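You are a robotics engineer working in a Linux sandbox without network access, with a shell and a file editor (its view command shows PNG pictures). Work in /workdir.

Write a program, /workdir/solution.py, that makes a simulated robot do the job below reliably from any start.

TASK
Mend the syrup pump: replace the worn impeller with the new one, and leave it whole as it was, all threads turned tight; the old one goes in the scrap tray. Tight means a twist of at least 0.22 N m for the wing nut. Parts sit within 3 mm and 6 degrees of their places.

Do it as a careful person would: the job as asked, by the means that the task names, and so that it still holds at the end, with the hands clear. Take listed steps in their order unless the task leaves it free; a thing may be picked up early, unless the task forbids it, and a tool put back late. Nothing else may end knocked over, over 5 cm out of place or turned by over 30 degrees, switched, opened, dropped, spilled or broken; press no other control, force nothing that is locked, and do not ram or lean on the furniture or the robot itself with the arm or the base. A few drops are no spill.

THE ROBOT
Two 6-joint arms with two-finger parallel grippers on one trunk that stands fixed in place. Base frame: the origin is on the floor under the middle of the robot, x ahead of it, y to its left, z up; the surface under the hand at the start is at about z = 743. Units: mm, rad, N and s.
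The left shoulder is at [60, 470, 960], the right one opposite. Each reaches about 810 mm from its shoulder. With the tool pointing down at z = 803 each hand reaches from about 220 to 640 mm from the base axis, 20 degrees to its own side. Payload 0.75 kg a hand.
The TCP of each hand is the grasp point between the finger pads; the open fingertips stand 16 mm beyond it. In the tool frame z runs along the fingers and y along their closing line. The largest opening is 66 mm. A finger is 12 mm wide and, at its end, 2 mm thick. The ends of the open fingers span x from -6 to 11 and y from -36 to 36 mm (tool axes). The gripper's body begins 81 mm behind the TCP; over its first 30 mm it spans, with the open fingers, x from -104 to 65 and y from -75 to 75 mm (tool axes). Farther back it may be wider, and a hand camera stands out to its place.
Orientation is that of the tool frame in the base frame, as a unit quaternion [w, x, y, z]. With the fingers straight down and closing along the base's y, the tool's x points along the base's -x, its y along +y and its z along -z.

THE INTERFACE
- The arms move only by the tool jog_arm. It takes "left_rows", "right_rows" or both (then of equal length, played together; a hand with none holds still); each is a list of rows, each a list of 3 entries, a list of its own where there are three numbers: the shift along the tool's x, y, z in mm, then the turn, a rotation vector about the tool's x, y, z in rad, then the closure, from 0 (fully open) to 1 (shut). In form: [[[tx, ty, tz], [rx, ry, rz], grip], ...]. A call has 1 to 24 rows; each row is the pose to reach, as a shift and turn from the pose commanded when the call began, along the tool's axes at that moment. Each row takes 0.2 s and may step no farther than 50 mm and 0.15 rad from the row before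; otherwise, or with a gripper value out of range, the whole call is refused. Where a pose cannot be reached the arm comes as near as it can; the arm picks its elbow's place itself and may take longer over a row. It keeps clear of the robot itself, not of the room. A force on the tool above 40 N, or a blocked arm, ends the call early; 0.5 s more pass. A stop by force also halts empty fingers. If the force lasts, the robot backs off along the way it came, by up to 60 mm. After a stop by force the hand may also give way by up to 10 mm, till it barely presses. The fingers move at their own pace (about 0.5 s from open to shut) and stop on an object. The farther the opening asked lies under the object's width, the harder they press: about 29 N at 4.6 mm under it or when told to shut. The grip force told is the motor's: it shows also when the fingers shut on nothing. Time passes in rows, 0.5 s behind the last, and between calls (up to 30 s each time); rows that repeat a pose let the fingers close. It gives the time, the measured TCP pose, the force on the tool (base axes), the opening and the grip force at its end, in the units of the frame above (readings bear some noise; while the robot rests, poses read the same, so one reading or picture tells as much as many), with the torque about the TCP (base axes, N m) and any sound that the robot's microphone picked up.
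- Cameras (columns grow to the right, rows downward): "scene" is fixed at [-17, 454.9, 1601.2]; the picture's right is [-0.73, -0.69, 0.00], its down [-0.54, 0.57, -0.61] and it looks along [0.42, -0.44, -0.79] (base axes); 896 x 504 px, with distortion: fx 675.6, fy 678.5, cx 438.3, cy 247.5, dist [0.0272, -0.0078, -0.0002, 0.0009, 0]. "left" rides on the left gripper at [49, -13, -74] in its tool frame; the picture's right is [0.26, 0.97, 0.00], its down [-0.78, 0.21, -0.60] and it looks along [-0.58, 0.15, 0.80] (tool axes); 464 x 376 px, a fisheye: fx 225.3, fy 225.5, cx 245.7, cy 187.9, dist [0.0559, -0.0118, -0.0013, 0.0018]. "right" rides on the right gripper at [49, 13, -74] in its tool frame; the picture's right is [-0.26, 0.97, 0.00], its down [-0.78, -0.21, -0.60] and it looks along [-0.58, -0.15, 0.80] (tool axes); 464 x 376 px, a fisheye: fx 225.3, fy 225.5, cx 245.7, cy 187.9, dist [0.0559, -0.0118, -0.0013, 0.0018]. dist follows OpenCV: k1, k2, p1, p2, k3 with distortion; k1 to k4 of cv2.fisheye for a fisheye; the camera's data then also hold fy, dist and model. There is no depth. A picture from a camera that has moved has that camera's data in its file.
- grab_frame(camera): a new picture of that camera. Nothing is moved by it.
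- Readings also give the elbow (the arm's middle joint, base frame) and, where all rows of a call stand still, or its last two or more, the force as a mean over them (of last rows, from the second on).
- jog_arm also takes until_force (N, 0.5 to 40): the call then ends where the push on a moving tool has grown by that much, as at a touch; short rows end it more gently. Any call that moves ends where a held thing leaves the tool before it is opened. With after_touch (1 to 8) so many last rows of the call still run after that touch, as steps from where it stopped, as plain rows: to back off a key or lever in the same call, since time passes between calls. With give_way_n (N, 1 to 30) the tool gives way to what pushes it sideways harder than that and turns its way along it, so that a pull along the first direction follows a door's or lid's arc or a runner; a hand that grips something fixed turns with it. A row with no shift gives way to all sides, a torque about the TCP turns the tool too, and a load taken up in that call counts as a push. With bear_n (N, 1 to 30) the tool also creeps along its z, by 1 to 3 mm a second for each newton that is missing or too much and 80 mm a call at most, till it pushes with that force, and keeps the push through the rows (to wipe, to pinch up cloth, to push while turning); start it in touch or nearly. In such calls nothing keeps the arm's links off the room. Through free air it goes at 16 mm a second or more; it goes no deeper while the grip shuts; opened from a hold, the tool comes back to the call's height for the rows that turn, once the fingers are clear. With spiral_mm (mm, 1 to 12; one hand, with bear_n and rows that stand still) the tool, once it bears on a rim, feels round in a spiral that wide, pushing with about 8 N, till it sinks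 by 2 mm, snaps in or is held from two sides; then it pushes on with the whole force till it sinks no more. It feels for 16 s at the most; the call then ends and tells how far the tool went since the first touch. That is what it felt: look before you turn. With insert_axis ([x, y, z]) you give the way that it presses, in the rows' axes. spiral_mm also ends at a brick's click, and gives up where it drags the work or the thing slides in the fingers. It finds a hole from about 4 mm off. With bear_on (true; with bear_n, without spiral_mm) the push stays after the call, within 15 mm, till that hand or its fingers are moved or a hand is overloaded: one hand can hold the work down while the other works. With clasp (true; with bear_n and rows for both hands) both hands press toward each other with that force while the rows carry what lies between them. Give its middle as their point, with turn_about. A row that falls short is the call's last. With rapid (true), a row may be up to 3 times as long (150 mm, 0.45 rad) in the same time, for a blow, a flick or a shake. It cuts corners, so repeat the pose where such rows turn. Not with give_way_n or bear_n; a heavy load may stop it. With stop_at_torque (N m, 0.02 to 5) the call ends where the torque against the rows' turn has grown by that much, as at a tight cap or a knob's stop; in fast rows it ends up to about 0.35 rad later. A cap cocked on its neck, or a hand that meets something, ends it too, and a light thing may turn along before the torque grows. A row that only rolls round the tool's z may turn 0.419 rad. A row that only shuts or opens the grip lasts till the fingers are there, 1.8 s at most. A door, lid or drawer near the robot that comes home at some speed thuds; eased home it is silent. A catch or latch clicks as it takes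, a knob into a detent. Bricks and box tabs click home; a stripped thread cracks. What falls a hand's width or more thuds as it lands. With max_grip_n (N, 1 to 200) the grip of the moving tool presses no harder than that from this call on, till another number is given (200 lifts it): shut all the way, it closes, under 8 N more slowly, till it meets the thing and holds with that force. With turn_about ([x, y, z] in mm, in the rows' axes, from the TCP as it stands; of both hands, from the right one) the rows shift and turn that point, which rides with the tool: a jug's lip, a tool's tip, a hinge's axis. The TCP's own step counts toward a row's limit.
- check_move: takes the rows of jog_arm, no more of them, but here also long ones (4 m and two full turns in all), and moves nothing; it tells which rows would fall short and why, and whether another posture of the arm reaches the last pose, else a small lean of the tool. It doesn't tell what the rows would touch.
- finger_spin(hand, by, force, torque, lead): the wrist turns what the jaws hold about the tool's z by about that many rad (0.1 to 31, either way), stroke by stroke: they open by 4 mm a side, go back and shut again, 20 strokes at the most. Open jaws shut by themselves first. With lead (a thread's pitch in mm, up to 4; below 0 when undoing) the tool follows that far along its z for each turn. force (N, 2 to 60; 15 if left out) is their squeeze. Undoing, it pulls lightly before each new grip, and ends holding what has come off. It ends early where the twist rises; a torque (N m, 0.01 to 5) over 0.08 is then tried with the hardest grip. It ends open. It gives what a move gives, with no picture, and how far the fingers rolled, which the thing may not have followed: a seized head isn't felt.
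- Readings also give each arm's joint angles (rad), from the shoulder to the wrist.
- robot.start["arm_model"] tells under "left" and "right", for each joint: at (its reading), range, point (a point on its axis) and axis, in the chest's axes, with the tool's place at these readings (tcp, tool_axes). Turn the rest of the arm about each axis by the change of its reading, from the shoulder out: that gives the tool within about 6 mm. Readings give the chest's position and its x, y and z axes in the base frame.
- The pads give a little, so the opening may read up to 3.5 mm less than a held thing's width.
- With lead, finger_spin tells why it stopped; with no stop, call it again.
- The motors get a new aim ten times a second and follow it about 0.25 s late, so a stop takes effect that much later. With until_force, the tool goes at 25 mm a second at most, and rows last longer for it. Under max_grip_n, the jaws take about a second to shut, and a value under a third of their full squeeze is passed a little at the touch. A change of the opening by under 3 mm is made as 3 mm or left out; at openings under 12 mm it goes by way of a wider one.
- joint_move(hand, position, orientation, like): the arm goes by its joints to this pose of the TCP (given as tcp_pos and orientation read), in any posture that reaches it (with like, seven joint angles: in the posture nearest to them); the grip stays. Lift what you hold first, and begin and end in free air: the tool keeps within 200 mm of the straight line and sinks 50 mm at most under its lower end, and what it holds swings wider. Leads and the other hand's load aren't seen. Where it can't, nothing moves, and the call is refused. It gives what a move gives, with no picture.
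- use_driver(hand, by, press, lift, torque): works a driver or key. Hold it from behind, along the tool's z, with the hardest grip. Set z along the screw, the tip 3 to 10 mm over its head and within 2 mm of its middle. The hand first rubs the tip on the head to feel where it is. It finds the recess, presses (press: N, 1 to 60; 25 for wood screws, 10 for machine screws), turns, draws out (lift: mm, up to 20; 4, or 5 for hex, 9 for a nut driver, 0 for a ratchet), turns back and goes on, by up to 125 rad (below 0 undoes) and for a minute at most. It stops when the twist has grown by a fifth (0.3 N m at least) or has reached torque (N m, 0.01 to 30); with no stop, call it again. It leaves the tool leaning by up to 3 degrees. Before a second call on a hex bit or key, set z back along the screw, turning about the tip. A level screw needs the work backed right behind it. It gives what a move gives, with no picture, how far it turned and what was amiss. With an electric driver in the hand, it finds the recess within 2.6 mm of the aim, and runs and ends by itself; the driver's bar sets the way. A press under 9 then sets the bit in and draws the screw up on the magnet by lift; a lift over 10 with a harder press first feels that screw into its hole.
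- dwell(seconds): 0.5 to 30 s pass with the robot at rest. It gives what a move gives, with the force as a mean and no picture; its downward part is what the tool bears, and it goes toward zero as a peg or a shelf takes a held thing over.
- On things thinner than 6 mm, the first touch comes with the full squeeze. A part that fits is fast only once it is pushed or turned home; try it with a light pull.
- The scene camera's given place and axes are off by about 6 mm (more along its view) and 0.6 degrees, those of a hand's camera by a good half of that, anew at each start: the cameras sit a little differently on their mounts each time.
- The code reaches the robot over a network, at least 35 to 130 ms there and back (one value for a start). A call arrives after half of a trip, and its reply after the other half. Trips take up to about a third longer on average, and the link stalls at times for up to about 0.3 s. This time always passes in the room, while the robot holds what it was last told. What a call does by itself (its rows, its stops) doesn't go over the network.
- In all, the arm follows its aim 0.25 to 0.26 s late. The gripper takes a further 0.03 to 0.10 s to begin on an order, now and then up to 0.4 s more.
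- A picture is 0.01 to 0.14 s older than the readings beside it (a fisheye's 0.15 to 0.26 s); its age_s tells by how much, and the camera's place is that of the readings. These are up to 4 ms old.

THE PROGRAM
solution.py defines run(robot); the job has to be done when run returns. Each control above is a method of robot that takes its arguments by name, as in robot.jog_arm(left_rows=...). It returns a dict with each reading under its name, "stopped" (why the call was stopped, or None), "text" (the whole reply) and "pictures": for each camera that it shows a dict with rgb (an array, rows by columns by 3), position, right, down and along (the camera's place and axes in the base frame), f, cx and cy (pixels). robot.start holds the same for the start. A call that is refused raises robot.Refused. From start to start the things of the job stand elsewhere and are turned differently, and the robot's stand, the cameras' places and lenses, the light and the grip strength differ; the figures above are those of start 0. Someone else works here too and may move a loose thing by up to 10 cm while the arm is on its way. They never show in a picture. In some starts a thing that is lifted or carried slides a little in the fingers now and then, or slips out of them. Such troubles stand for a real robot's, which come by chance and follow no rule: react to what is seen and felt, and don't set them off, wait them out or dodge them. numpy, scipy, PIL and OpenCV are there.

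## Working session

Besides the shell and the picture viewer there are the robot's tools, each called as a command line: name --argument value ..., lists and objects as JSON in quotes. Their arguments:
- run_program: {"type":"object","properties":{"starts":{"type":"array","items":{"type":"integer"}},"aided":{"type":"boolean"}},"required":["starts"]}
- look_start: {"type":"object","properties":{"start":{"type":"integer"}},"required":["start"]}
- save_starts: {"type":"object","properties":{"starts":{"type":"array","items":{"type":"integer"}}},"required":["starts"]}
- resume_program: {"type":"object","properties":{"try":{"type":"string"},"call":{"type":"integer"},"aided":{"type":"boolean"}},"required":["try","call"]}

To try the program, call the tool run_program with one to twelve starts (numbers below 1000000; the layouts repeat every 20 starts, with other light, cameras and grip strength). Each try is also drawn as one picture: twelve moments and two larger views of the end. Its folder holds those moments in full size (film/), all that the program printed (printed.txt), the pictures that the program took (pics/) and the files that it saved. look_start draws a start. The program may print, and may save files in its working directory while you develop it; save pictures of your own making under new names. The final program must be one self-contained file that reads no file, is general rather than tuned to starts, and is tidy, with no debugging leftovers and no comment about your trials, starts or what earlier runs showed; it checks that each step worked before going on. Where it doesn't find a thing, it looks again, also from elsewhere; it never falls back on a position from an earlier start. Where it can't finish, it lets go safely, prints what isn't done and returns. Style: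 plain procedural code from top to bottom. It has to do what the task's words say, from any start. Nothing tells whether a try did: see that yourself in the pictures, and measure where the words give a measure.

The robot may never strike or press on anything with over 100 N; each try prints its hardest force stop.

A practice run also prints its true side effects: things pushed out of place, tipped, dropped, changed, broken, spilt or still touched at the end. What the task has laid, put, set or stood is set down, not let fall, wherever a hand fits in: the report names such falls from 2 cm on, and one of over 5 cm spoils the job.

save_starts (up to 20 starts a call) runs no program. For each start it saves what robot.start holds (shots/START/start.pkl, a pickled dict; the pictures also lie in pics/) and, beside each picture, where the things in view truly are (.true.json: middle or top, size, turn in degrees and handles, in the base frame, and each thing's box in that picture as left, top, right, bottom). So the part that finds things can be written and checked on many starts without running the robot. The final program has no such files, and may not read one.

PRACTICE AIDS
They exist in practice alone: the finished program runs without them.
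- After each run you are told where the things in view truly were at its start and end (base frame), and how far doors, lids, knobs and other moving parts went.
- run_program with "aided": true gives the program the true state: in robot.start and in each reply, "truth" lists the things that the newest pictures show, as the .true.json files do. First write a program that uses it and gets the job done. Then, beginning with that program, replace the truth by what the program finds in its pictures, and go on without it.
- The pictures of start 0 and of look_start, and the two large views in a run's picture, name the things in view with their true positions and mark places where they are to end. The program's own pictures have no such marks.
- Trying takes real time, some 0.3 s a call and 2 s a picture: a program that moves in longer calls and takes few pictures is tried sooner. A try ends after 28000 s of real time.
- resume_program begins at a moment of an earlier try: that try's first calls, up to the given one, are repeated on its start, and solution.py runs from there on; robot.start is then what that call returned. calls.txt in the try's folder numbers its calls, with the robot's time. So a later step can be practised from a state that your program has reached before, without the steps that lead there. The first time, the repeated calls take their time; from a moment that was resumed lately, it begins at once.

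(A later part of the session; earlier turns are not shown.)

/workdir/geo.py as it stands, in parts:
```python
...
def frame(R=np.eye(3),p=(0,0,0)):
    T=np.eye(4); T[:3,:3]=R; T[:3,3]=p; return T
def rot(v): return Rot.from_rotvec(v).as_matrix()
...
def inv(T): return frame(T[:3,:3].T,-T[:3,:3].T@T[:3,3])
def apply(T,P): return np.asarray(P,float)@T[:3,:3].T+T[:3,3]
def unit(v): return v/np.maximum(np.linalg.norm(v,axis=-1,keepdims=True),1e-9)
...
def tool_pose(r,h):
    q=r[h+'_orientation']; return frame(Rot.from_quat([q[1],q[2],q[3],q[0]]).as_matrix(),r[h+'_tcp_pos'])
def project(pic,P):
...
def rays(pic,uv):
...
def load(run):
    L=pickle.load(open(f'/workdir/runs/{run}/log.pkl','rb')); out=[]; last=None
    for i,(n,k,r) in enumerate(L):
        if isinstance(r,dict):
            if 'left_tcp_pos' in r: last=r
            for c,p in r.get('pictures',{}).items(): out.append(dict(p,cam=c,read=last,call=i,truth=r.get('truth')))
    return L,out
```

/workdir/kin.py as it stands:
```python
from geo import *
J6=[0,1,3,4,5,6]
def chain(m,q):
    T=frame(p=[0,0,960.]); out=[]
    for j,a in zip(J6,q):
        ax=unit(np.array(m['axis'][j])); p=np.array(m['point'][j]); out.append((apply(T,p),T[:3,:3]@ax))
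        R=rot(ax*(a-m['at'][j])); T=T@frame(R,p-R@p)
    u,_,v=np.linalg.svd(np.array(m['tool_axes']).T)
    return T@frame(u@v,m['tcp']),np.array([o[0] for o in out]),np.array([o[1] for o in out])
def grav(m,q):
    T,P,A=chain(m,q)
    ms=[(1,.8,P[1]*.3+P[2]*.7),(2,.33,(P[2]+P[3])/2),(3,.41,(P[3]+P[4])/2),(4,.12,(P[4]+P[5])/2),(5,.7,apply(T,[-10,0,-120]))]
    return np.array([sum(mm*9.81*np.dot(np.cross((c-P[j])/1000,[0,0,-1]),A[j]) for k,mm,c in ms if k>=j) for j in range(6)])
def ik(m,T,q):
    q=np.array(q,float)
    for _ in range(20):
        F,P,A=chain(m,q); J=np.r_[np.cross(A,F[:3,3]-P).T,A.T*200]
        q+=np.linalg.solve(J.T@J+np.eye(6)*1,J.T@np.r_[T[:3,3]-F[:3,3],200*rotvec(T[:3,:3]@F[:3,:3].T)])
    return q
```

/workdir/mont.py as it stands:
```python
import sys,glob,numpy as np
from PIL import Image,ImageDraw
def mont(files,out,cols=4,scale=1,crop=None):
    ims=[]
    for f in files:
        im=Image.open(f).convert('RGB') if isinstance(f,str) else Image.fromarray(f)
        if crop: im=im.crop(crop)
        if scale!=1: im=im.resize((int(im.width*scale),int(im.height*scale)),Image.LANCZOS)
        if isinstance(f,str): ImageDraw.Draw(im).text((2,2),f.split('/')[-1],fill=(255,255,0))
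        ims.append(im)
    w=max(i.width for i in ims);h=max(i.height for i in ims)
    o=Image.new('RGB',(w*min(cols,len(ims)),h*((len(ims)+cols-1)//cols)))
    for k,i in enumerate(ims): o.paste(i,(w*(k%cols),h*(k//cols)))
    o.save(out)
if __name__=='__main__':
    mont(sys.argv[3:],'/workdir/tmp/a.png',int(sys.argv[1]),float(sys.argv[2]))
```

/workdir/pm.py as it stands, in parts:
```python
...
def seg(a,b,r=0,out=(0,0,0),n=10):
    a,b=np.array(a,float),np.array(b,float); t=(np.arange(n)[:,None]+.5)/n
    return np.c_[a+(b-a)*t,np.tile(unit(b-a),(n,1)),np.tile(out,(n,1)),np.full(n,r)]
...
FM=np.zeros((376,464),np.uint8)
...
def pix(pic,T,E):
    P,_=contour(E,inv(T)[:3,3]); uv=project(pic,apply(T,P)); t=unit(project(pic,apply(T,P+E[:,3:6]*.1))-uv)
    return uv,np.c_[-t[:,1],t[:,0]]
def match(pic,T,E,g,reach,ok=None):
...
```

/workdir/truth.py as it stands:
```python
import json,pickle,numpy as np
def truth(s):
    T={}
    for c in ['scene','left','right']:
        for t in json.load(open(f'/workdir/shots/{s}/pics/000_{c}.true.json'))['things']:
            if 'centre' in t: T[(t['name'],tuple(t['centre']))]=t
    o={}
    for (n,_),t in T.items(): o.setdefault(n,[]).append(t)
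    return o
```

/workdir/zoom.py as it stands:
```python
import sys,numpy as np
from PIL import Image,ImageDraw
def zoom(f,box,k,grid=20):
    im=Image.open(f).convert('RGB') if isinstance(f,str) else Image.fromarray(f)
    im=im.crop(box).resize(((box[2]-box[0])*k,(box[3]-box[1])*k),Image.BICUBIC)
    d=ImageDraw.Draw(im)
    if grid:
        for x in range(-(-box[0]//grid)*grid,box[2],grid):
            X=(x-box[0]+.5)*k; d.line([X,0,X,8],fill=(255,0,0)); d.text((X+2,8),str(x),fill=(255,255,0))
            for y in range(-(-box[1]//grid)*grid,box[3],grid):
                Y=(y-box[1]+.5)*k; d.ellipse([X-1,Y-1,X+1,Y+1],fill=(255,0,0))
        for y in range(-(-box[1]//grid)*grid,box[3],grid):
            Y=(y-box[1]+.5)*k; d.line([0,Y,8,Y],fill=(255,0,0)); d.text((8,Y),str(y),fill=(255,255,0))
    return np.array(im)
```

```bash
cd /workdir; cat > fit4.py <<'E'
from kin import *
np.set_printoptions(precision=1,suppress=True,linewidth=200)
for st in (19,3,16,0):
    L,_=load(f'003_start{st}')
    for h in ('right','left'):
        m=L[0][2]['arm_model'][h]; cmd=tool_pose(L[0][2],h); qc=np.array(L[0][2][h+'_joint angles'])[J6]; D=[]
        for n,k,r in L[1:]:
            if h+'_rows' in k:
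                row=k[h+'_rows'][-1]; 
                if np.linalg.norm(row[0])+np.linalg.norm(row[1])<1e-3: continue
                pr=k[h+'_rows'][-4] if len(k[h+'_rows'])>3 else [[0,0,0],[0,0,0]]
                q=np.array(r[h+'_joint angles'])[J6]
                qp=ik(m,cmd@frame(rot(pr[1]),pr[0]),q)
                cmd=cmd@frame(rot(row[1]),row[0]); q1=ik(m,cmd,q); q=ik(m,tool_pose(r,h),q)
                D.append((q1-qp,q-q1,grav(m,q))); qc=q1
                if st==16 and h=='right': print(D[-1][0]*1000,(q-q1)*1000,grav(m,q)[1:5])
        D=np.array(D); o=[]
        for j in range(6):
            k=abs(D[:,0,j])>.015; A=np.c_[np.sign(D[k,0,j]),D[k,2,j]*(j in(1,2)),np.ones(k.sum()),np.sign(D[k,0,j])*D[k,2,j]*(j in(1,2))]; x=np.linalg.lstsq(A,D[k,1,j]*1000,rcond=1e-6)[0]; o.append('%s %.1f'%(x if j in (1,2) else x[[0,2]],np.std(A@x-D[k,1,j]*1000)))
        print(st,h,' | '.join(o))
E
python3 fit4.py
```

```text
19 right [0.5 0.4] 2.7 | [ -6.9   2.3 -11.1  -1.8] 2.8 | [-27.6   1.1  -0.7   6.1] 4.7 | [-1.1 -7.4] 3.2 | [-2.6  1. ] 3.6 | [-3.5  1.6] 3.3
19 left [-2.4 -0. ] 2.2 | [-14.1   3.3 -10.6  -0.7] 2.6 | [-26.   -0.   -1.7   5. ] 5.9 | [-0.  -5.1] 4.0 | [-5.8  4.2] 5.8 | [-2.4 -0.8] 4.4
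3 right [ 0.6 -0.4] 3.0 | [-11.9   3.3 -15.5  -0.8] 2.1 | [-10.7   2.1  -4.5   1.1] 3.4 | [ 0.  -9.2] 4.5 | [-5.2 -0.1] 2.7 | [-3.5  1.4] 4.5
3 left [-0.4 -2. ] 3.7 | [-7.   2.7 -7.5 -1.6] 2.0 | [-19.3  -3.2   8.5   4. ] 5.1 | [-0.9 -4.6] 2.8 | [-2.   3.3] 3.4 | [-1.6 -0. ] 5.9
[-109.4   -3.3    7.7    0.6   -5.  -109.4] [-8.7 18.2 -8.8  7.9  6.7 -9.1] [ 3.3  3.8 -0.   0.1]
[ 49.9  69.9 -78.4  -0.    8.5 -33.5] [ -1.4 -14.9  10.    0.6  -2.3   7. ] [5.8 3.8 0.  0.1]
[  0.   50.   20.5   0.  -70.5   0. ] [  0.  -10.4  -8.8  -1.4   8.6   4.5] [6.5 3.6 0.  0.1]
[  0.   69.  -92.4  -0.   23.4   0. ] [ -1.5 -11.1   6.1  -0.2   0.5   2.5] [7.2 3.6 0.  0.1]
[   0.    -0.     0.    -0.    -0.1 -133.3] [-1.  -8.3  1.5 -1.9  4.6  6. ] [ 7.2  3.6 -0.1  0. ]
[  -0.    -0.     0.     0.1   -0.1 -133.4] [ 0.  -8.1  1.6 -2.4 -3.3  1.7] [ 7.1  3.5 -0.  -0. ]
[ -0.   -0.    0.    0.1   0.  141.1] [-0.2 -9.2  3.4 -2.4 -6.7 -4.4] [7.3 3.6 0.  0.1]
[ -0.   -0.    0.    0.   -0.1 133.3] [ 0.2 -8.1 -0.1 -3.8  6.4 -1.2] [7.2 3.6 0.1 0. ]
[  0.   -0.    0.   -0.1  -0.1 133.4] [-0.5 -7.5 -0.7 -2.9  2.5 -7.5] [ 7.1  3.5  0.  -0. ]
[   0.    -3.4  -18.3   -0.1   21.8 -140. ] [-0.1 25.2  8.  -2.2 -3.7  7.2] [7.2 3.7 0.1 0. ]
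[  -8.9  -21.1   64.    24.6  -78.5 -148.7] [ 3.3 15.5 -2.  -7.5  2.9 10.2] [5.6 3.5 0.  0.2]
[  -0.   -59.3  112.4    0.1 -153.1   -0.1] [  1.8   9.6  -5.3 -12.2  13.3   9.2] [4.2 3.4 0.  0.4]
[  -0.     7.3  103.7    1.4 -211.    -1.4] [  2.8   9.5  -9.7  23.3   7.5 -25.2] [3.3 2.8 0.  0.5]
[  0.   62.3 -90.4  -0.  156.7   0. ] [ -3.1 -14.2   4.8  -1.4  -1.3  -0.2] [4.9 3.4 0.  0.1]
[ -0.  -84.6  90.    0.   -5.4  -0. ] [ 0.7 12.5 -3.7 -1.6  1.   2. ] [3.4 3.3 0.  0.1]
[ -0.  -94.2 -17.8   0.   12.   -0. ] [ 9.4  1.4 17.6 -8.3 -7.  14.7] [2.  3.9 0.  0.2]
[  0.4  80.4 -99.1  24.4  37.9 124.3] [ -2.  -14.8  11.5 -13.8  -4.5   0.9] [ 7.1  3.5  0.1 -0. ]
[ 79.  -38.   52.2 -80.3   1.1  12.9] [-0.6 21.9 -1.4 -6.3  2.2  2.8] [ 6.2  3.4  0.2 -0. ]
[ -56.2   21.1  -38.8   25.8   48.5 -199.1] [ -1.7 -10.6   9.   -2.2  -6.4  -1.5] [6.  3.6 0.  0.1]
[ -15.9   23.6  -25.3    0.     1.6 -149.6] [  3.5 -11.6   5.2  -0.2   2.    6.4] [ 7.2  3.5 -0.1 -0. ]
[-79.  -38.   52.2  80.3   1.2 -12.9] [ 4.9 23.6 -4.3  1.6  1.5 -4.1] [ 6.2  3.4 -0.2 -0. ]
[ 56.2  20.  -56.9 -24.7  67.9 195.5] [  0.5 -13.4  10.8  -2.1  -5.3   0.3] [5.9 3.8 0.  0.1]
[-82.9  34.7 -12.4  -0.  -22.2  -5.9] [ -3.1  -7.2   6.8  14.2  -1.4 -16.6] [ 4.6  3.2 -0.   0.1]
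[ -0.  -35.2 -51.4  -0.   86.6  -0. ] [-10.2  13.5  18.3  17.8 -11.7  -9.5] [ 3.3  3.8 -0.   0.1]
16 right [ 0.3 -0.8] 3.9 | [-2.1  1.7 -6.2 -2.4] 2.6 | [ 24.8  14.3 -48.9  -8.6] 2.8 | [-0.7 -4.8] 4.9 | [-5.4  0.8] 4.3 | [-2.9  0.6] 5.0
16 left [-0.8 -1.4] 3.5 | [-14.4   2.9 -11.4  -0.4] 7.7 | [-59.8 -21.6  73.6  14.1] 14.1 | [ 0.4 -4.9] 4.4 | [-5.3  4.8] 6.4 | [-2.3 -0.7] 6.0
0 right [-0.9 -1. ] 5.2 | [-9.4 -0.4  6.8 -0.8] 6.2 | [ 299.5   82.8 -308.9  -81.9] 12.1 | [-0.6 -2.4] 4.9 | [-5.5  1.1] 7.6 | [-3.  -1.7] 5.9
0 left [-1.9  1.1] 3.2 | [-1.9  3.2 -9.8 -2.7] 2.9 | [ -5.5   4.7 -12.6  -1. ] 4.4 | [-0.3 -9.2] 3.3 | [-5.8  1.5] 3.2 | [-4.2  3.6] 3.5
```

```bash
cd /workdir; python3 -c "
from zoom import *; from mont import mont; from geo import *
L,P=load('003_start16')
g=lambda p:(255*(p['rgb']/255.)**.55).astype(np.uint8)
R=[p for p in P if p['cam']=='right'][22:];Lf=[p for p in P if p['cam']=='left'][22:]
print([p['read']['right_grip_width'] for p in R])
mont([zoom(g(p),(60,100,464,330),2) for p in (R[0],Lf[0],R[2],Lf[2],R[4],Lf[4])],'tmp/a.png',2)"
```

```text
[66.0, 49.9, 33.0, 16.9, 0.0]
```

View /workdir/tmp/a.png

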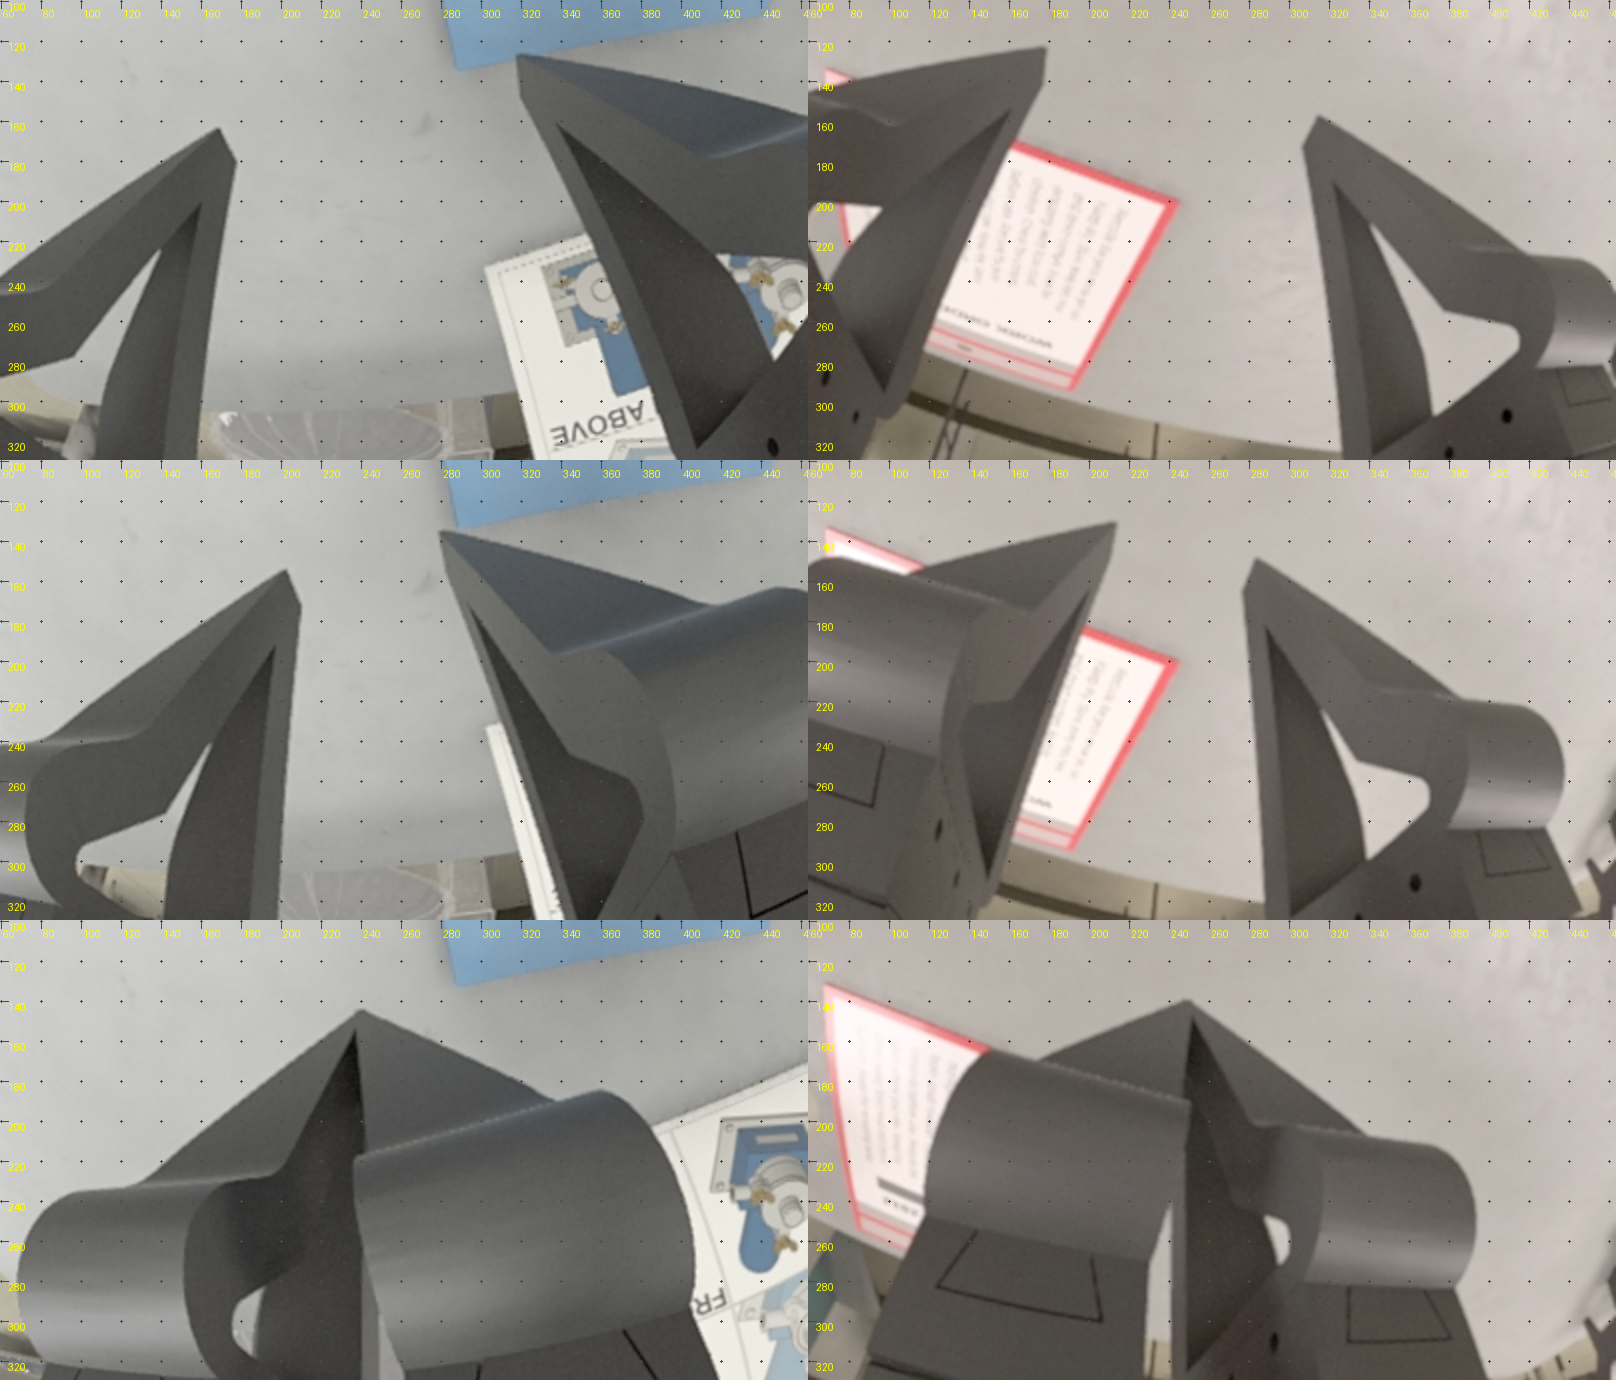

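```bash
cd /workdir; cat > fit5.py <<'E'
from pm import *; from mont import mont
from scipy.optimize import least_squares
np.set_printoptions(precision=2,suppress=True,linewidth=200)
M0={'right':frame(rot(np.radians([-25.68,-33.39,100.8])),[49.2,13.29,-73.98]),'left':frame(rot(np.radians([-31.17,-23.99,72.45])),[48.63,-12.86,-73.79])}
K={(19,'right'):[-0.03,-0.04,-0.07,1.97,4.32,-0.02],(19,'left'):[0.27,0.26,0.06,1.47,0.08,3.66],(3,'right'):[0.06,0.01,-0.11,5.74,2.26,2.47],(3,'left'):[0.15,-0.03,-0.11,0.5,2.81,-1.58],(16,'right'):[0.09,0.29,0.21,-0.35,-0.4,3.97],(16,'left'):[-0.24,-0.28,-0.32,0.95,1.94,-4.81],(0,'right'):[0.42,0.1,0.07,5.22,1.27,-1.97],(0,'left'):[-0.31,0.11,0.06,0.16,-0.91,-6.23]}
mount=lambda h,x:M0[h]@frame(rot(np.radians(x[:3])),x[3:])
def fe(V,w):
    A,B,C,D=V; E=[]
    for s in (1,-1):
        f=lambda p:(p+[0,w/2,0])*[1,s,1]
        E+=[seg(f(A*.85+B*.15),f(A*.15+B*.85),n=8),seg(f(B*.95+C*.05),f(C),n=20),seg(f(A*.9+D*.1+[0,V[0][1]*0+TH[0],0]),f(D),n=16)]
    return np.vstack(E)
TH=[0.]
# initial by triangulation
L,P=load('003_start16'); p=[p for p in P if p['cam']=='right'][22]; M=mount('right',np.array(K[16,'right']))
for name,obs in dict(A=[(168,163,-1,66),(318,127,1,66),(202,154,-1,33),(279,135,1,33)],B=[(177,180,-1,66),(319,147,1,66),(210,172,-1,33),(283,155,1,33)],Kn=[(83,243,-1,66),(82,237,-1,33),(418,172,1,33),(133,230,-1,0),(338,190,1,0)],Ki=[(410,177,1,66),(127,238,-1,33),(337,195,1,33),(197,225,-1,0)]).items():
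    r=least_squares(lambda X:np.ravel([project(p,apply(inv(M),(X+[0,w/2,0])*[1,s,1]))-[u,v] for u,v,s,w in obs]),np.zeros(3),loss='soft_l1'); print(name,r.x,r.fun)
def online(X,obs,A):
    o=[]
    for u,v,s,w in obs:
        d=M[:3,:3]@rays(p,[u,v]); a=(A+[0,w/2,0])*[1,s,1]; b=(X+[0,w/2,0])*[1,s,1]; o.append(np.dot(unit(np.cross(a-M[:3,3],b-M[:3,3])),d)*225)
    return o
A=np.array([5.5,0,16.]);B=np.array([-5.5,0,16.])
c=least_squares(lambda x:online(np.r_[x,-20],[(168,240,-1,66),(360,215,1,66),(203,260,-1,33),(310,240,1,33)],B),[-6,1]);print(c.x,c.fun)
d=least_squares(lambda x:online(np.r_[x,-14],[(100,210,-1,66),(400,142,1,66),(120,210,-1,33),(380,161,1,33)],A),[6,10]);print(d.x,d.fun)
V=np.array([A,B,np.r_[c.x,-20],np.r_[d.x,-14]])
D=[]
for st in (19,3,16,0):
    L,P=load(f'003_start{st}')
    for h in ('right','left'):
        D.append(((st,h),[dict(p,model='fisheye',w=p['read'][h+'_grip_width']) for p in P if p['cam']==h][22:26]))
X=np.array([K[k] for k,_ in D]); X0=X.copy()
import pm; pm.FM[:]=0
for reach in (8,5,3,2,2):
    Ms=[[match(p,inv(mount(k[1],x)),fe(V,p['w']),None,reach,np.ones(88,bool)) for p in ps] for (k,ps),x in zip(D,X)]
    def res(z):
        V=z[:12].reshape(4,3); TH[0]=z[12]; X=z[13:].reshape(-1,6); o=[((X-X0)/[.1,.1,.1,.6,.6,.8]).ravel()*.5,[(V[2,2]+20)*9,(V[3,2]+14)*9,(V[0,1]-V[1,1])*3,(V[0,2]-V[1,2])*3]]
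        for (k,ps),x,ms in zip(D,X,Ms):
            for p,(ok,q,n) in zip(ps,ms): o.append(np.sum((pix(p,inv(mount(k[1],x)),fe(V,p['w']))[0]-q)*n,1)[ok])
        return np.concatenate(o)
    r=least_squares(res,np.r_[V.ravel(),TH,X.ravel()],loss='cauchy',f_scale=reach/5,max_nfev=15); V=r.x[:12].reshape(4,3); X=r.x[13:].reshape(-1,6)
    print(V.ravel(),r.x[12],np.median(abs(r.fun)))
for (k,_),x,x0 in zip(D,X,X0):
    a,b=mount(k[1],x),mount(k[1],x0); print(k,a[:3,3],a[:3,3]-b[:3,3],x[:3]-x0[:3],[p['w'] for p in _])
E
python3 fit5.py
```

```text
A [ 8.62  0.25 14.43] [ 0.19  0.21 -0.07 -0.26 -0.2  -0.   -0.04  0.1 ]
B [-1.09  0.12 14.76] [ 0.35 -0.08  0.57  0.06 -0.21 -0.09 -0.36  0.04]
Kn [ 17.46  23.99 -36.18] [-26.44  -0.54   5.86   0.57  -9.9    0.86  -1.53   0.28   0.32  -0.83]
Ki [ 18.82   5.99 -39.39] [ 1.48  0.65  1.51 -2.39 -0.78  0.58 -4.56 -0.28]
[-11.07   2.52] [-1.18 -5.91 -2.54  1.93]
[13.44 13.08] [-0.72 -0.65  0.27  0.24]
[  8.04  -0.06  15.58  -2.29   0.1   15.36 -14.04   3.46 -20.    13.92  14.9  -14.  ] 1.8016651841346591 0.11584195261621
[  7.97   0.07  15.53  -1.66  -0.04  15.48 -14.57   3.56 -20.    13.87  14.75 -14.  ] 1.7489314444768458 0.10357103434705275
[  7.99   0.09  15.55  -1.67  -0.03  15.44 -14.59   3.56 -20.    13.86  14.73 -14.  ] 1.6761057752603412 0.021834360343446012
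[  7.94   0.09  15.51  -1.71  -0.03  15.37 -14.6    3.56 -20.    13.82  14.67 -14.  ] 1.6730393968462827 0.009121568450942922
[  7.96   0.09  15.48  -1.69  -0.03  15.36 -14.59   3.56 -20.    13.83  14.68 -14.  ] 1.6717377807283398 0.006883410234599041
(19, 'right') [ 45.54  14.7  -76.25] [0.18 0.39 0.32] [-0.02 -0.24  0.38] [66.0, 50.2, 33.0, 17.2]
(19, 'left') [ 46.6  -11.43 -72.2 ] [-0.23 -0.57 -1.3 ] [-0.01  0.39 -0.19] [66.0, 50.2, 33.0, 17.2]
(3, 'right') [ 44.47  18.48 -71.7 ] [-0.08  0.49  1.65] [-0.   -0.21  0.14] [66.0, 49.9, 33.0, 16.9]
(3, 'left') [ 47.34 -11.79 -78.31] [-0.15  0.26 -1.57] [-0.02  0.05 -0.12] [66.0, 49.9, 33.0, 16.9]
(16, 'right') [ 47.17  12.49 -70.02] [-0.14  0.07  0.53] [-0.01 -0.04  0.05] [66.0, 49.9, 33.0, 16.9]
(16, 'left') [ 49.85 -12.41 -79.47] [-0.3  -0.14 -0.66] [ 0.01  0.08 -0.01] [66.0, 49.9, 33.0, 16.9]
(0, 'right') [ 48.23  18.25 -75.75] [ 0.22 -0.12  0.56] [ 0.02  0.01 -0.04] [66.0, 50.0, 33.0, 17.0]
(0, 'left') [ 53.09 -13.89 -78.58] [ 0.12 -0.05 -0.33] [ 0.01  0.11 -0.38] [66.0, 50.0, 33.0, 17.0]
```

```bash
cd /workdir
mkdir -p src; cat > src/a_geometry.py <<'E'
"""Mend the syrup pump: swap the worn impeller for the new one and close it tight.

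Every part is found by fitting its outline to the hand cameras' pictures. The pump
doubles as the target on which each arm's joint offsets are calibrated.
Poses are 4x4 matrices; units are mm, rad, N and N m.
"""
from types import SimpleNamespace

import cv2
import numpy as np
from scipy.optimize import least_squares
from scipy.spatial import ConvexHull
from scipy.spatial.transform import Rotation

SIDE = {"left": 1, "right": -1}
JOINTS = [0, 1, 3, 4, 5, 6]
UP = np.array([0.0, 0.0, 1.0])


class Failed(Exception):
    """A step could not be completed."""


# ---------------------------------------------------------------- geometry

def shift(x=0.0, y=0.0, z=0.0):
    pose = np.eye(4)
    pose[:3, 3] = x, y, z
    return pose


def turn(x=0.0, y=0.0, z=0.0):
    pose = np.eye(4)
    pose[:3, :3] = cv2.Rodrigues(np.array([x, y, z], float))[0]
    return pose


def to_pose(six):
    return shift(*six[:3]) @ turn(*six[3:6])


def to_six(pose):
    return np.r_[pose[:3, 3], Rotation.from_matrix(pose[:3, :3]).as_rotvec()]


def inv(pose):
    return np.linalg.inv(pose)


def apply(pose, points):
    return np.asarray(points, float) @ pose[:3, :3].T + pose[:3, 3]


def norm(vectors):
    return np.linalg.norm(vectors, axis=-1)


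def unit(vectors):
    return vectors / np.maximum(norm(vectors), 1e-9)[..., None]


def wrap(angle, period=2 * np.pi):
    return (angle + period / 2) % period - period / 2


def yaw_of(pose):
    return np.arctan2(pose[1, 0] - pose[0, 1], pose[0, 0] + pose[1, 1])


def tilt_of(pose):
    return np.arccos(np.clip(pose[2, 2], -1, 1))


def grid(*axes):
    return np.stack(np.meshgrid(*axes, indexing="ij"), -1).reshape(-1, len(axes))


def project(view, points):
    """Pixels of points that are given in the camera's frame."""
    radius = np.maximum(norm(points[..., :2]), 1e-9)
    angle = np.minimum(np.arctan2(radius, points[..., 2]), 1.6 if view.fisheye else 0.9)
    t = angle if view.fisheye else np.tan(angle)
    gain = t * np.polyval(view.lens, t * t) / radius
    return points[..., :2] * gain[..., None] * view.focal + view.centre


def sample(image, pixels, outside=0.0):
    """Values of an image at a two-dimensional array of pixels."""
    pixels = pixels.astype(np.float32)
    return np.concatenate([cv2.remap(image, pixels[k:k + 30000], None, cv2.INTER_LINEAR, borderValue=outside)
                           for k in range(0, len(pixels), 30000)])


E
cat > src/b_shapes.py <<'E'
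# ---------------------------------------------------------------- shapes of the parts

def lathe(profile, sides=24):
    """Corner points of a body turned about z from (radius, z) pairs."""
    a = np.arange(sides) * 2 * np.pi / sides
    return np.vstack([np.c_[r * np.cos(a), r * np.sin(a), np.full(sides, z)] for r, z in profile])


def drum(radius, bottom, top, sides=24):
    return lathe([(radius, bottom), (radius, top)], sides)


def edge_samples(a, b, normals, step):
    count = max(1, round(norm(b - a) / step))
    return [np.r_[a + (b - a) * (k + 0.5) / count, unit(b - a), normals] for k in range(count)]


def make_shape(solids, rims=(), step=3.0):
    """A shape from convex solids and the rims of its holes.

    Each edge sample holds a point, its tangent and the normals of the two faces.
    """
    planes, edges = [], []
    for points in solids:
        hull = ConvexHull(points)
        planes.append(np.unique(hull.equations.round(5) + 0.0, axis=0))
        for i, neighbours in enumerate(hull.neighbors):
            for k, j in enumerate(neighbours):
                normals = hull.equations[[i, j], :3]
                if j > i and normals[0] @ normals[1] < 0.9999:
                    edges += edge_samples(*points[np.delete(hull.simplices[i], k)], normals.ravel(), step)
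    edges = np.array(edges)
    beside = edges[:, :3] + 0.3 * unit(edges[:, 6:9] + edges[:, 9:])
    for faces in planes:
        depth = edges[:, :3] @ faces[:, :3].T + faces[:, 3]
        flush = (depth.max(1) < 0.02) & ((depth > -0.02).sum(1) < 2)
        keep = ~flush & ((beside @ faces[:, :3].T + faces[:, 3]).max(1) > 0)
        edges, beside = edges[keep], beside[keep]
    holes = [e for rim in rims for a, b in zip(rim, np.roll(rim, 1, 0))
             for e in edge_samples(a, b, np.r_[UP, -UP], step)]
    return SimpleNamespace(solids=solids, planes=planes, edges=np.vstack([edges, *holes]))


def at_studs(*solids):
    return [apply(stud, points) for stud in STUDS for points in solids]


def rounded_box(x, y, bottom, top, r):
    cut = 0.29 * r
    insets = [(0, r, r), (r, 0, r), (r, r, 0), (cut, cut, r), (cut, r, cut), (r, cut, cut)]
    return np.vstack([grid([a - x, x - a], [b - y, y - b], [bottom + c, top - c]) for a, b, c in insets])


# The pump's frame lies on its axis at the cover's top face, with x toward the motor.
# A loose part's frame lies on its axis at its foot. All share one measured scale.
TABLE_Z = -104.0
STUDS = [turn(z=k * 2 * np.pi / 3) @ shift(60) for k in range(3)]
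COVER_SEAT = shift(z=-8)
GEARBOX = rounded_box(50, 55, -98, -44, 6)
MOTOR = apply(shift(z=-73) @ turn(y=np.pi / 2), lathe([(30, 50), (30, 152), (24, 162)], 40))
BODY = [GEARBOX, MOTOR, grid([-65, 65], [-80, 80], [-104, -99]), drum(44, -44, -8, 72),
        *[apply(shift(z=-29) @ turn(x=np.pi / 2), drum(*port))
          for port in ((9.5, -76, 76), (12.5, 76, 80), (12.5, -80, -76))],
        *at_studs(drum(11, -18, -8), grid([-20, 0], [-9, 9], [-18, -8]))]
LID = [drum(44, 0, 8, 72), lathe([(17, 8), (17, 30), (15, 32)], 36),
       *at_studs(drum(11, 0, 8), grid([-20, 0], [-9, 9], [0, 8]))]
OPEN_PUMP = make_shape(BODY + at_studs(drum(3, -8, 8, 12)))
SHUT_PUMP = make_shape(BODY + [apply(COVER_SEAT, s) for s in LID], [lathe([(15, 24)], 36)])
COVER = make_shape(LID, [lathe([(15, 32)], 36)])
WING = np.array([(x, y, z) for y in (-1.5, 1.5) for x, z in
                 [(6, 3), (13, 7), (17.5, 12), (19, 16.5), (18, 20), (15, 21.5), (11, 19.5), (6, 11)]])
NUT = make_shape([drum(7.5, 0, 11), WING, WING * [-1, 1, 1]], [lathe([(3.2, 11)], 16)], 1.5)
JAW = np.array([(8, 0, 15.5), (-1.7, 0, 15.4), (8, 1.75, 15.5), (-1.7, 1.75, 15.4), (-20.6, 5.2, -36.5),
                (18.3, 5.2, -36.5), (18.3, 24.5, -36.5), (-20.6, 24.5, -36.5)])
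KNUCKLE = apply(shift(17, 0, -56) @ turn(x=-np.pi / 2), drum(11, 6, 30, 12))
FINGER = make_shape([JAW], step=1.5)
FINGER_BULK = make_shape([JAW, np.vstack([JAW[4:], KNUCKLE, grid([-25, 25], [9, 30], [-85])])], step=50)


E
cat > src/c_vision.py <<'E'
# ---------------------------------------------------------------- reading pictures

def make_view(picture, cast=None):
    """A picture with its lens, its gradients and how gold, blue and red each pixel is."""
    fisheye = picture.get("model") == "fisheye"
    dist = list(picture.get("dist", [0.0] * 5))
    u, _, v = np.linalg.svd(np.c_[picture["right"], picture["down"], picture["along"]])
    camera = shift(*picture["position"])
    camera[:3, :3] = u @ v
    rgb = picture["rgb"].astype(np.float32)
    lab = cv2.GaussianBlur(cv2.cvtColor(rgb / 255, cv2.COLOR_RGB2Lab), (0, 0), 0.7)
    dx, dy = cv2.Sobel(lab, -1, 1, 0) / 8, cv2.Sobel(lab, -1, 0, 1) / 8
    level = np.log(cv2.GaussianBlur(rgb, (0, 0), 0.6) + 12)
    if cast is None:
        chroma = (level - level[..., 1:2])[lab[..., 0] > np.median(lab[..., 0])]
        cast = np.median(chroma[np.ptp(chroma, axis=1) < 0.4], axis=0)
    r, g, b = np.moveaxis(level - cast, 2, 0)
    return SimpleNamespace(
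        rgb=rgb, camera=camera, fisheye=fisheye, cast=cast, dx=dx, dy=dy, light=lab[..., 0], blockers=[],
        lens=[*(dist[3::-1] if fisheye else [dist[4], dist[1], dist[0]]), 1.0],
        focal=np.array([picture["f"], picture.get("fy", picture["f"])]),
        centre=np.array([picture["cx"], picture["cy"]]),
        grain=max(0.9, 2.2 * float(np.median(norm(dx)))),
        gold=ramp(g - b, 0.15, 0.4) * ramp(r - g, -0.12, 0.0) * ramp(g - b - 0.7 * (r - g), -0.05, 0.1),
        blue=ramp(b - r, 0.2, 0.45),
        red=ramp(r - g, 0.35, 0.6) * ramp(0.7 * (r - g) - (g - b), -0.05, 0.1))


def ramp(values, low, high):
    return np.clip((values - low) / (high - low), 0, 1)


def hidden(view, points, bodies):
    """Which points lie outside the picture or behind one of the (shape, pose) bodies."""
    pixels = project(view, apply(inv(view.camera), points))
    lost = (pixels < 2).any(1) | (pixels > np.array(view.light.shape[::-1]) - 3).any(1)
    if view.fisheye:
        lost |= norm(pixels - view.centre) > 1.1 * view.focal[0]
    for shape, pose in [*bodies, *view.blockers]:
        eye = apply(inv(pose), view.camera[:3, 3])
        sight = (apply(inv(pose), points) - eye).astype(np.float32)
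        for faces in shape.planes:
            rest = np.flatnonzero(~lost)
            rate = sight[rest] @ faces[:, :3].T.astype(np.float32) + 1e-6
            cut = -(faces[:, :3] @ eye + faces[:, 3] + 0.15).astype(np.float32) / rate
            enter = np.where(rate < 0, cut, 0).max(1, initial=0)
            lost[rest] = enter < np.where(rate > 0, cut, 1).min(1, initial=1)
    return lost


def outline(view, shape, pose, others=()):
    """The edge samples of a shape that show in the view."""
    edges = shape.edges
    sight = apply(inv(pose), view.camera[:3, 3]) - edges[:, :3]
    first, second = (edges[:, 6:9] * sight).sum(1) > 0, (edges[:, 9:] * sight).sum(1) > 0
    sharp = (edges[:, 6:9] * edges[:, 9:]).sum(1) < 0.5
    edges = edges[(first != second) | (first & sharp)]
    return edges[~hidden(view, apply(pose, edges[:, :3]), [(shape, pose), *others])]


def nearest_edges(view, edges, pose, reach):
    """For each sample: the normal in the picture, the best edge along it and whether there is one."""
    local = inv(view.camera) @ pose
    pixels = project(view, apply(local, edges[:, :3]))
    along = unit(project(view, apply(local, edges[:, :3] + 0.1 * edges[:, 3:6])) - pixels)
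    normal = along[:, ::-1] * [-1, 1]
    steps = np.arange(-reach - 0.5, reach + 0.6, 0.5)
    line = pixels[:, None] + normal[:, None] * steps[:, None]
    dx, dy = sample(view.dx, line), sample(view.dy, line)
    across = cv2.blur(norm(dx * normal[:, None, :1] + dy * normal[:, None, 1:]), (3, 1))
    askew = norm(dx * along[:, None, :1] + dy * along[:, None, 1:])[:, 1:-1]
    before, here, after = across[:, :-2], across[:, 1:-1], across[:, 2:]
    peak = (here > before) & (here >= after) & (here > view.grain) & (askew < 0.6 * here)
    merit = peak * np.sqrt(here) * np.exp(-(steps[1:-1] / reach) ** 2)
    offset = steps[1:-1] + 0.25 * (after - before) / np.maximum(2 * here - before - after, 1e-6)
    best = offset[np.arange(len(edges)), merit.argmax(1)]
    return normal, pixels + normal * best[:, None], merit.max(1) > 0


def fit_outline(view, sights, spread, reaches, start=None, noise=1.2):
    """Fit parameters, zero give or take spread, so that outlines lie on the picture's edges.

    sights holds (edge samples, function from parameters to their pose) pairs.
    Gives the parameters, the share of samples that lie on an edge, and their information.
    """
    spread = np.asarray(spread, float)
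    x = np.zeros(len(spread)) if start is None else np.array(start, float)
    sights = [(edges, pose_at) for edges, pose_at in sights if len(edges)]
    if sum(len(edges) for edges, _ in sights) < 12:
        return x, 0.0, np.zeros((len(x), len(x)))
    to_camera = inv(view.camera)

    def pixels(y):
        return np.vstack([project(view, apply(to_camera @ pose_at(y), e[:, :3])) for e, pose_at in sights])

    for reach in reaches:
        matches = [nearest_edges(view, edges, pose_at(x), reach) for edges, pose_at in sights]
        normal, goal, found = (np.concatenate(column) for column in zip(*matches))
        now = pixels(x)
        miss = ((now - goal) * normal).sum(1)
        slope = np.stack([((pixels(x + d) - now) * normal).sum(1) for d in np.diag(spread / 100)], 1) * 100
        step = np.zeros(len(x))
        for _ in range(4):
            weight = found / (1 + ((miss + slope @ step) * 3 / reach) ** 2) ** 2 / noise ** 2
            info = slope.T @ (slope * weight[:, None])
            step = -np.linalg.solve(info + np.eye(len(x)), slope.T @ (weight * miss) + x / spread)
        x = x + step * spread
    share = np.mean(found * np.exp(-((miss + slope @ step) / 0.9) ** 2))
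    return x, share, info / np.outer(spread, spread)


def fit_shape(view, shape, pose, spread, reaches=(4, 3, 2, 2), others=(), tries=1):
    """Refine a shape's pose from a few starts. Gives the pose, the share on edges and the information."""
    random = np.random.default_rng(0)
    sights = [(outline(view, shape, pose, others), lambda x: pose @ to_pose(x))]
    starts = [random.normal(0, 0.8, 6) * spread * (k > 0) for k in range(tries)]
    x = max((fit_outline(view, sights, spread, reaches, s) for s in starts), key=lambda fit: fit[1])[0]
    sights = [(outline(view, shape, pose @ to_pose(x), others), sights[0][1])]
    x, share, info = fit_outline(view, sights, spread, (2, 2, 1.5), x)
    return pose @ to_pose(x), share, info


def sized(pose, scale):
    return pose @ np.diag([scale, scale, scale, 1.0])


def search_pump(view, places, scale=1.0):
    """Of the (x, y, z, yaw) places, the one whose colours best match the shut pump, and its merit."""
    cos, sin = np.cos(places[:, 3:]), np.sin(places[:, 3:])

    def colour(image, points):
        x, y, z = np.asarray(points, float).T * scale
        world = places[:, None, :3] + np.stack([cos * x - sin * y, sin * x + cos * y, 0 * cos + z], -1)
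        return sample(image, project(view, apply(inv(view.camera), world))).mean(1)

    size = 8 * view.focal[0] / norm(view.camera[:3, 3] - places[:, :3].mean(0))
    gold = np.sqrt(cv2.GaussianBlur(view.gold, (0, 0), size))
    blue = cv2.GaussianBlur(view.blue, (0, 0), size / 2)
    nuts = np.array([colour(gold, [apply(stud, [0, 0, 11])]) for stud in STUDS])
    disc = lathe([(34, 0)], 9)
    merit = (nuts.mean(0) + nuts.min(0) - colour(gold, disc) - colour(blue, disc)
             + 0.5 * colour(blue, grid([95, 120, 145], [-15, 15], [-65]))
             - 0.3 * colour(blue, [(130, -62, -73), (130, 62, -73), (205, 0, -73)]))
    best = places[merit.argmax()]
    return shift(*best[:3]) @ turn(z=best[3]), merit.max()


E
cat > build.py <<'E'
import glob,sys
src=''.join(open(f).read() for f in sorted(glob.glob('/workdir/src/*.py')))
open('/workdir/core.py','w').write(src.rstrip()+'\n')
if 'final' in sys.argv: open('/workdir/solution.py','w').write(src.rstrip()+'\n')
E
cat > dbg.py <<'E'
import os; os.environ['OMP_NUM_THREADS']='1'; os.environ['OPENBLAS_NUM_THREADS']='1'
import pickle,time,glob,sys
from core import *
from mont import mont
from truth import truth
np.set_printoptions(precision=2,suppress=True,linewidth=200)
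def draw(view,bodies,k=3,box=None,gamma=1,others=()):
    im=cv2.resize((255*(view.rgb/255)**gamma).astype(np.uint8),None,fx=k,fy=k,interpolation=cv2.INTER_CUBIC)
    for i,(shape,pose) in enumerate(bodies):
        e=outline(view,shape,pose,[b for j,b in enumerate(bodies) if j!=i]+list(others))
        if not len(e): continue
        uv=project(view,apply(inv(view.camera)@pose,e[:,:3])); n,q,ok=nearest_edges(view,e,pose,2)
        for u,o,qq in zip(uv,ok,q): cv2.circle(im,tuple((((u+.5)*k-.5)*16).astype(int)),14,(0,255,0) if o and norm(u-qq)<.7 else (255,0,0),-1,cv2.LINE_AA,4)
    if box is not None:
        box=[max(0,int(b)) for b in box]; im=im[box[1]*k:box[3]*k,box[0]*k:box[2]*k]
    return im
def world(st):
    t=truth(st); s=(t['syrup pump'][0]['size'][0]+t['syrup pump'][0]['size'][1])/(160+227); c=np.mean([n['centre'] for n in t['wing nut']],0)
    return shift(c[0],c[1],t['syrup pump'][0]['foot_top_z'][0]+104*s)@turn(z=np.radians(t['syrup pump'][0]['yaw']+90)),s
E
python3 build.py; cat > t1.py <<'E'
from dbg import *
for st in range(20):
    d=pickle.load(open(f'shots/{st}/start.pkl','rb')); W,s=world(st); o=[]
    for c in ('scene','right','left'):
        t=time.time(); v=make_view(d['pictures'][c])
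        P,m=search_pump(v,grid(np.arange(200,520,8),np.arange(-400,300,8),[845],np.arange(0,6.28,.14)))
        o.append('%s %.2f %s %.0f'%(c,m,(P-W)[:2,3].round(),np.degrees(wrap(yaw_of(P)-yaw_of(W)))))
    print(st,' | '.join(o),'%.1f'%(time.time()-t))
E
time python3 t1.py
```

```text
0 scene 1.62 [ 10. -10.] -2 | right 1.53 [-6.  6.] -2 | left 0.86 [ 10. -26.] 6 0.6
1 scene 1.58 [17. -9.] 1 | right 0.79 [-15.  15.] 8 | left 0.72 [-39.  -9.] -7 0.6
2 scene 1.73 [ 8. -5.] 3 | right 1.01 [-8.  3.] 3 | left 1.53 [ -0. -13.] 3 0.7
3 scene 1.61 [-1.  8.] 2 | right 0.73 [-9. 32.] -6 | left 0.95 [-9. 24.] 2 0.6
4 scene 1.51 [10. -5.] -3 | right 1.11 [ 2. 11.] -3 | left 0.75 [-22.  43.] -11 0.6
5 scene 1.35 [10. -6.] 3 | right 0.98 [ -6. -22.] 3 | left 0.82 [ 10. -14.] 3 0.6
6 scene 0.98 [16. -5.] -2 | right 1.57 [0. 3.] -2 | left 1.48 [ 0. -5.] -2 0.6
7 scene 1.38 [-8. 16.] -4 | right 1.71 [ 0. -0.] -4 | left 0.72 [ 0. -8.] -4 0.6
8 scene 1.88 [-8. -8.] -3 | right 1.61 [  8. -16.] -3 | left 1.33 [-8.  8.] -3 0.6
9 scene 1.73 [-4. 10.] 3 | right 1.67 [-4. 26.] -5 | left 1.50 [ 4. 18.] 3 0.6
10 scene 1.62 [-7. -3.] 0 | right 1.52 [  1. -19.] 0 | left 0.46 [  9. -11.] -119 0.6
11 scene 1.64 [11. -7.] 1 | right 0.93 [-5. -7.] 1 | left 0.47 [-109.    9.] -15 0.6
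12 scene 1.87 [-12.  -3.] -2 | right 1.73 [-12.  -3.] -2 | left 1.23 [ 4. 13.] -2 0.6
13 scene 1.48 [  7. -10.] 2 | right 1.97 [15. -2.] 2 | left 1.27 [7. 6.] 2 0.6
14 scene 1.71 [-6. -4.] 2 | right 1.61 [-6.  4.] 2 | left 0.86 [ -6. -20.] -6 0.5
15 scene 1.44 [-22.  -5.] -115 | right 1.89 [ 2. -5.] -3 | left 0.89 [2. 3.] 5 0.7
16 scene 1.61 [4. 2.] -2 | right 1.64 [-4. 10.] -2 | left 1.23 [-4. 18.] -2 0.6
17 scene 1.44 [-13.   1.] 4 | right 1.24 [-5. -7.] 4 | left 1.37 [-5. 17.] -4 0.6
18 scene 1.80 [  2. -11.] -4 | right 1.85 [ 2. -3.] 4 | left 0.89 [-6. -3.] -4 0.6
19 scene 1.29 [-10.   3.] 4 | right 0.77 [-18.  19.] 4 | left 1.58 [-18.  11.] -4 0.6
real	0m37.241s
user	0m33.799s
sys	0m3.988s
```

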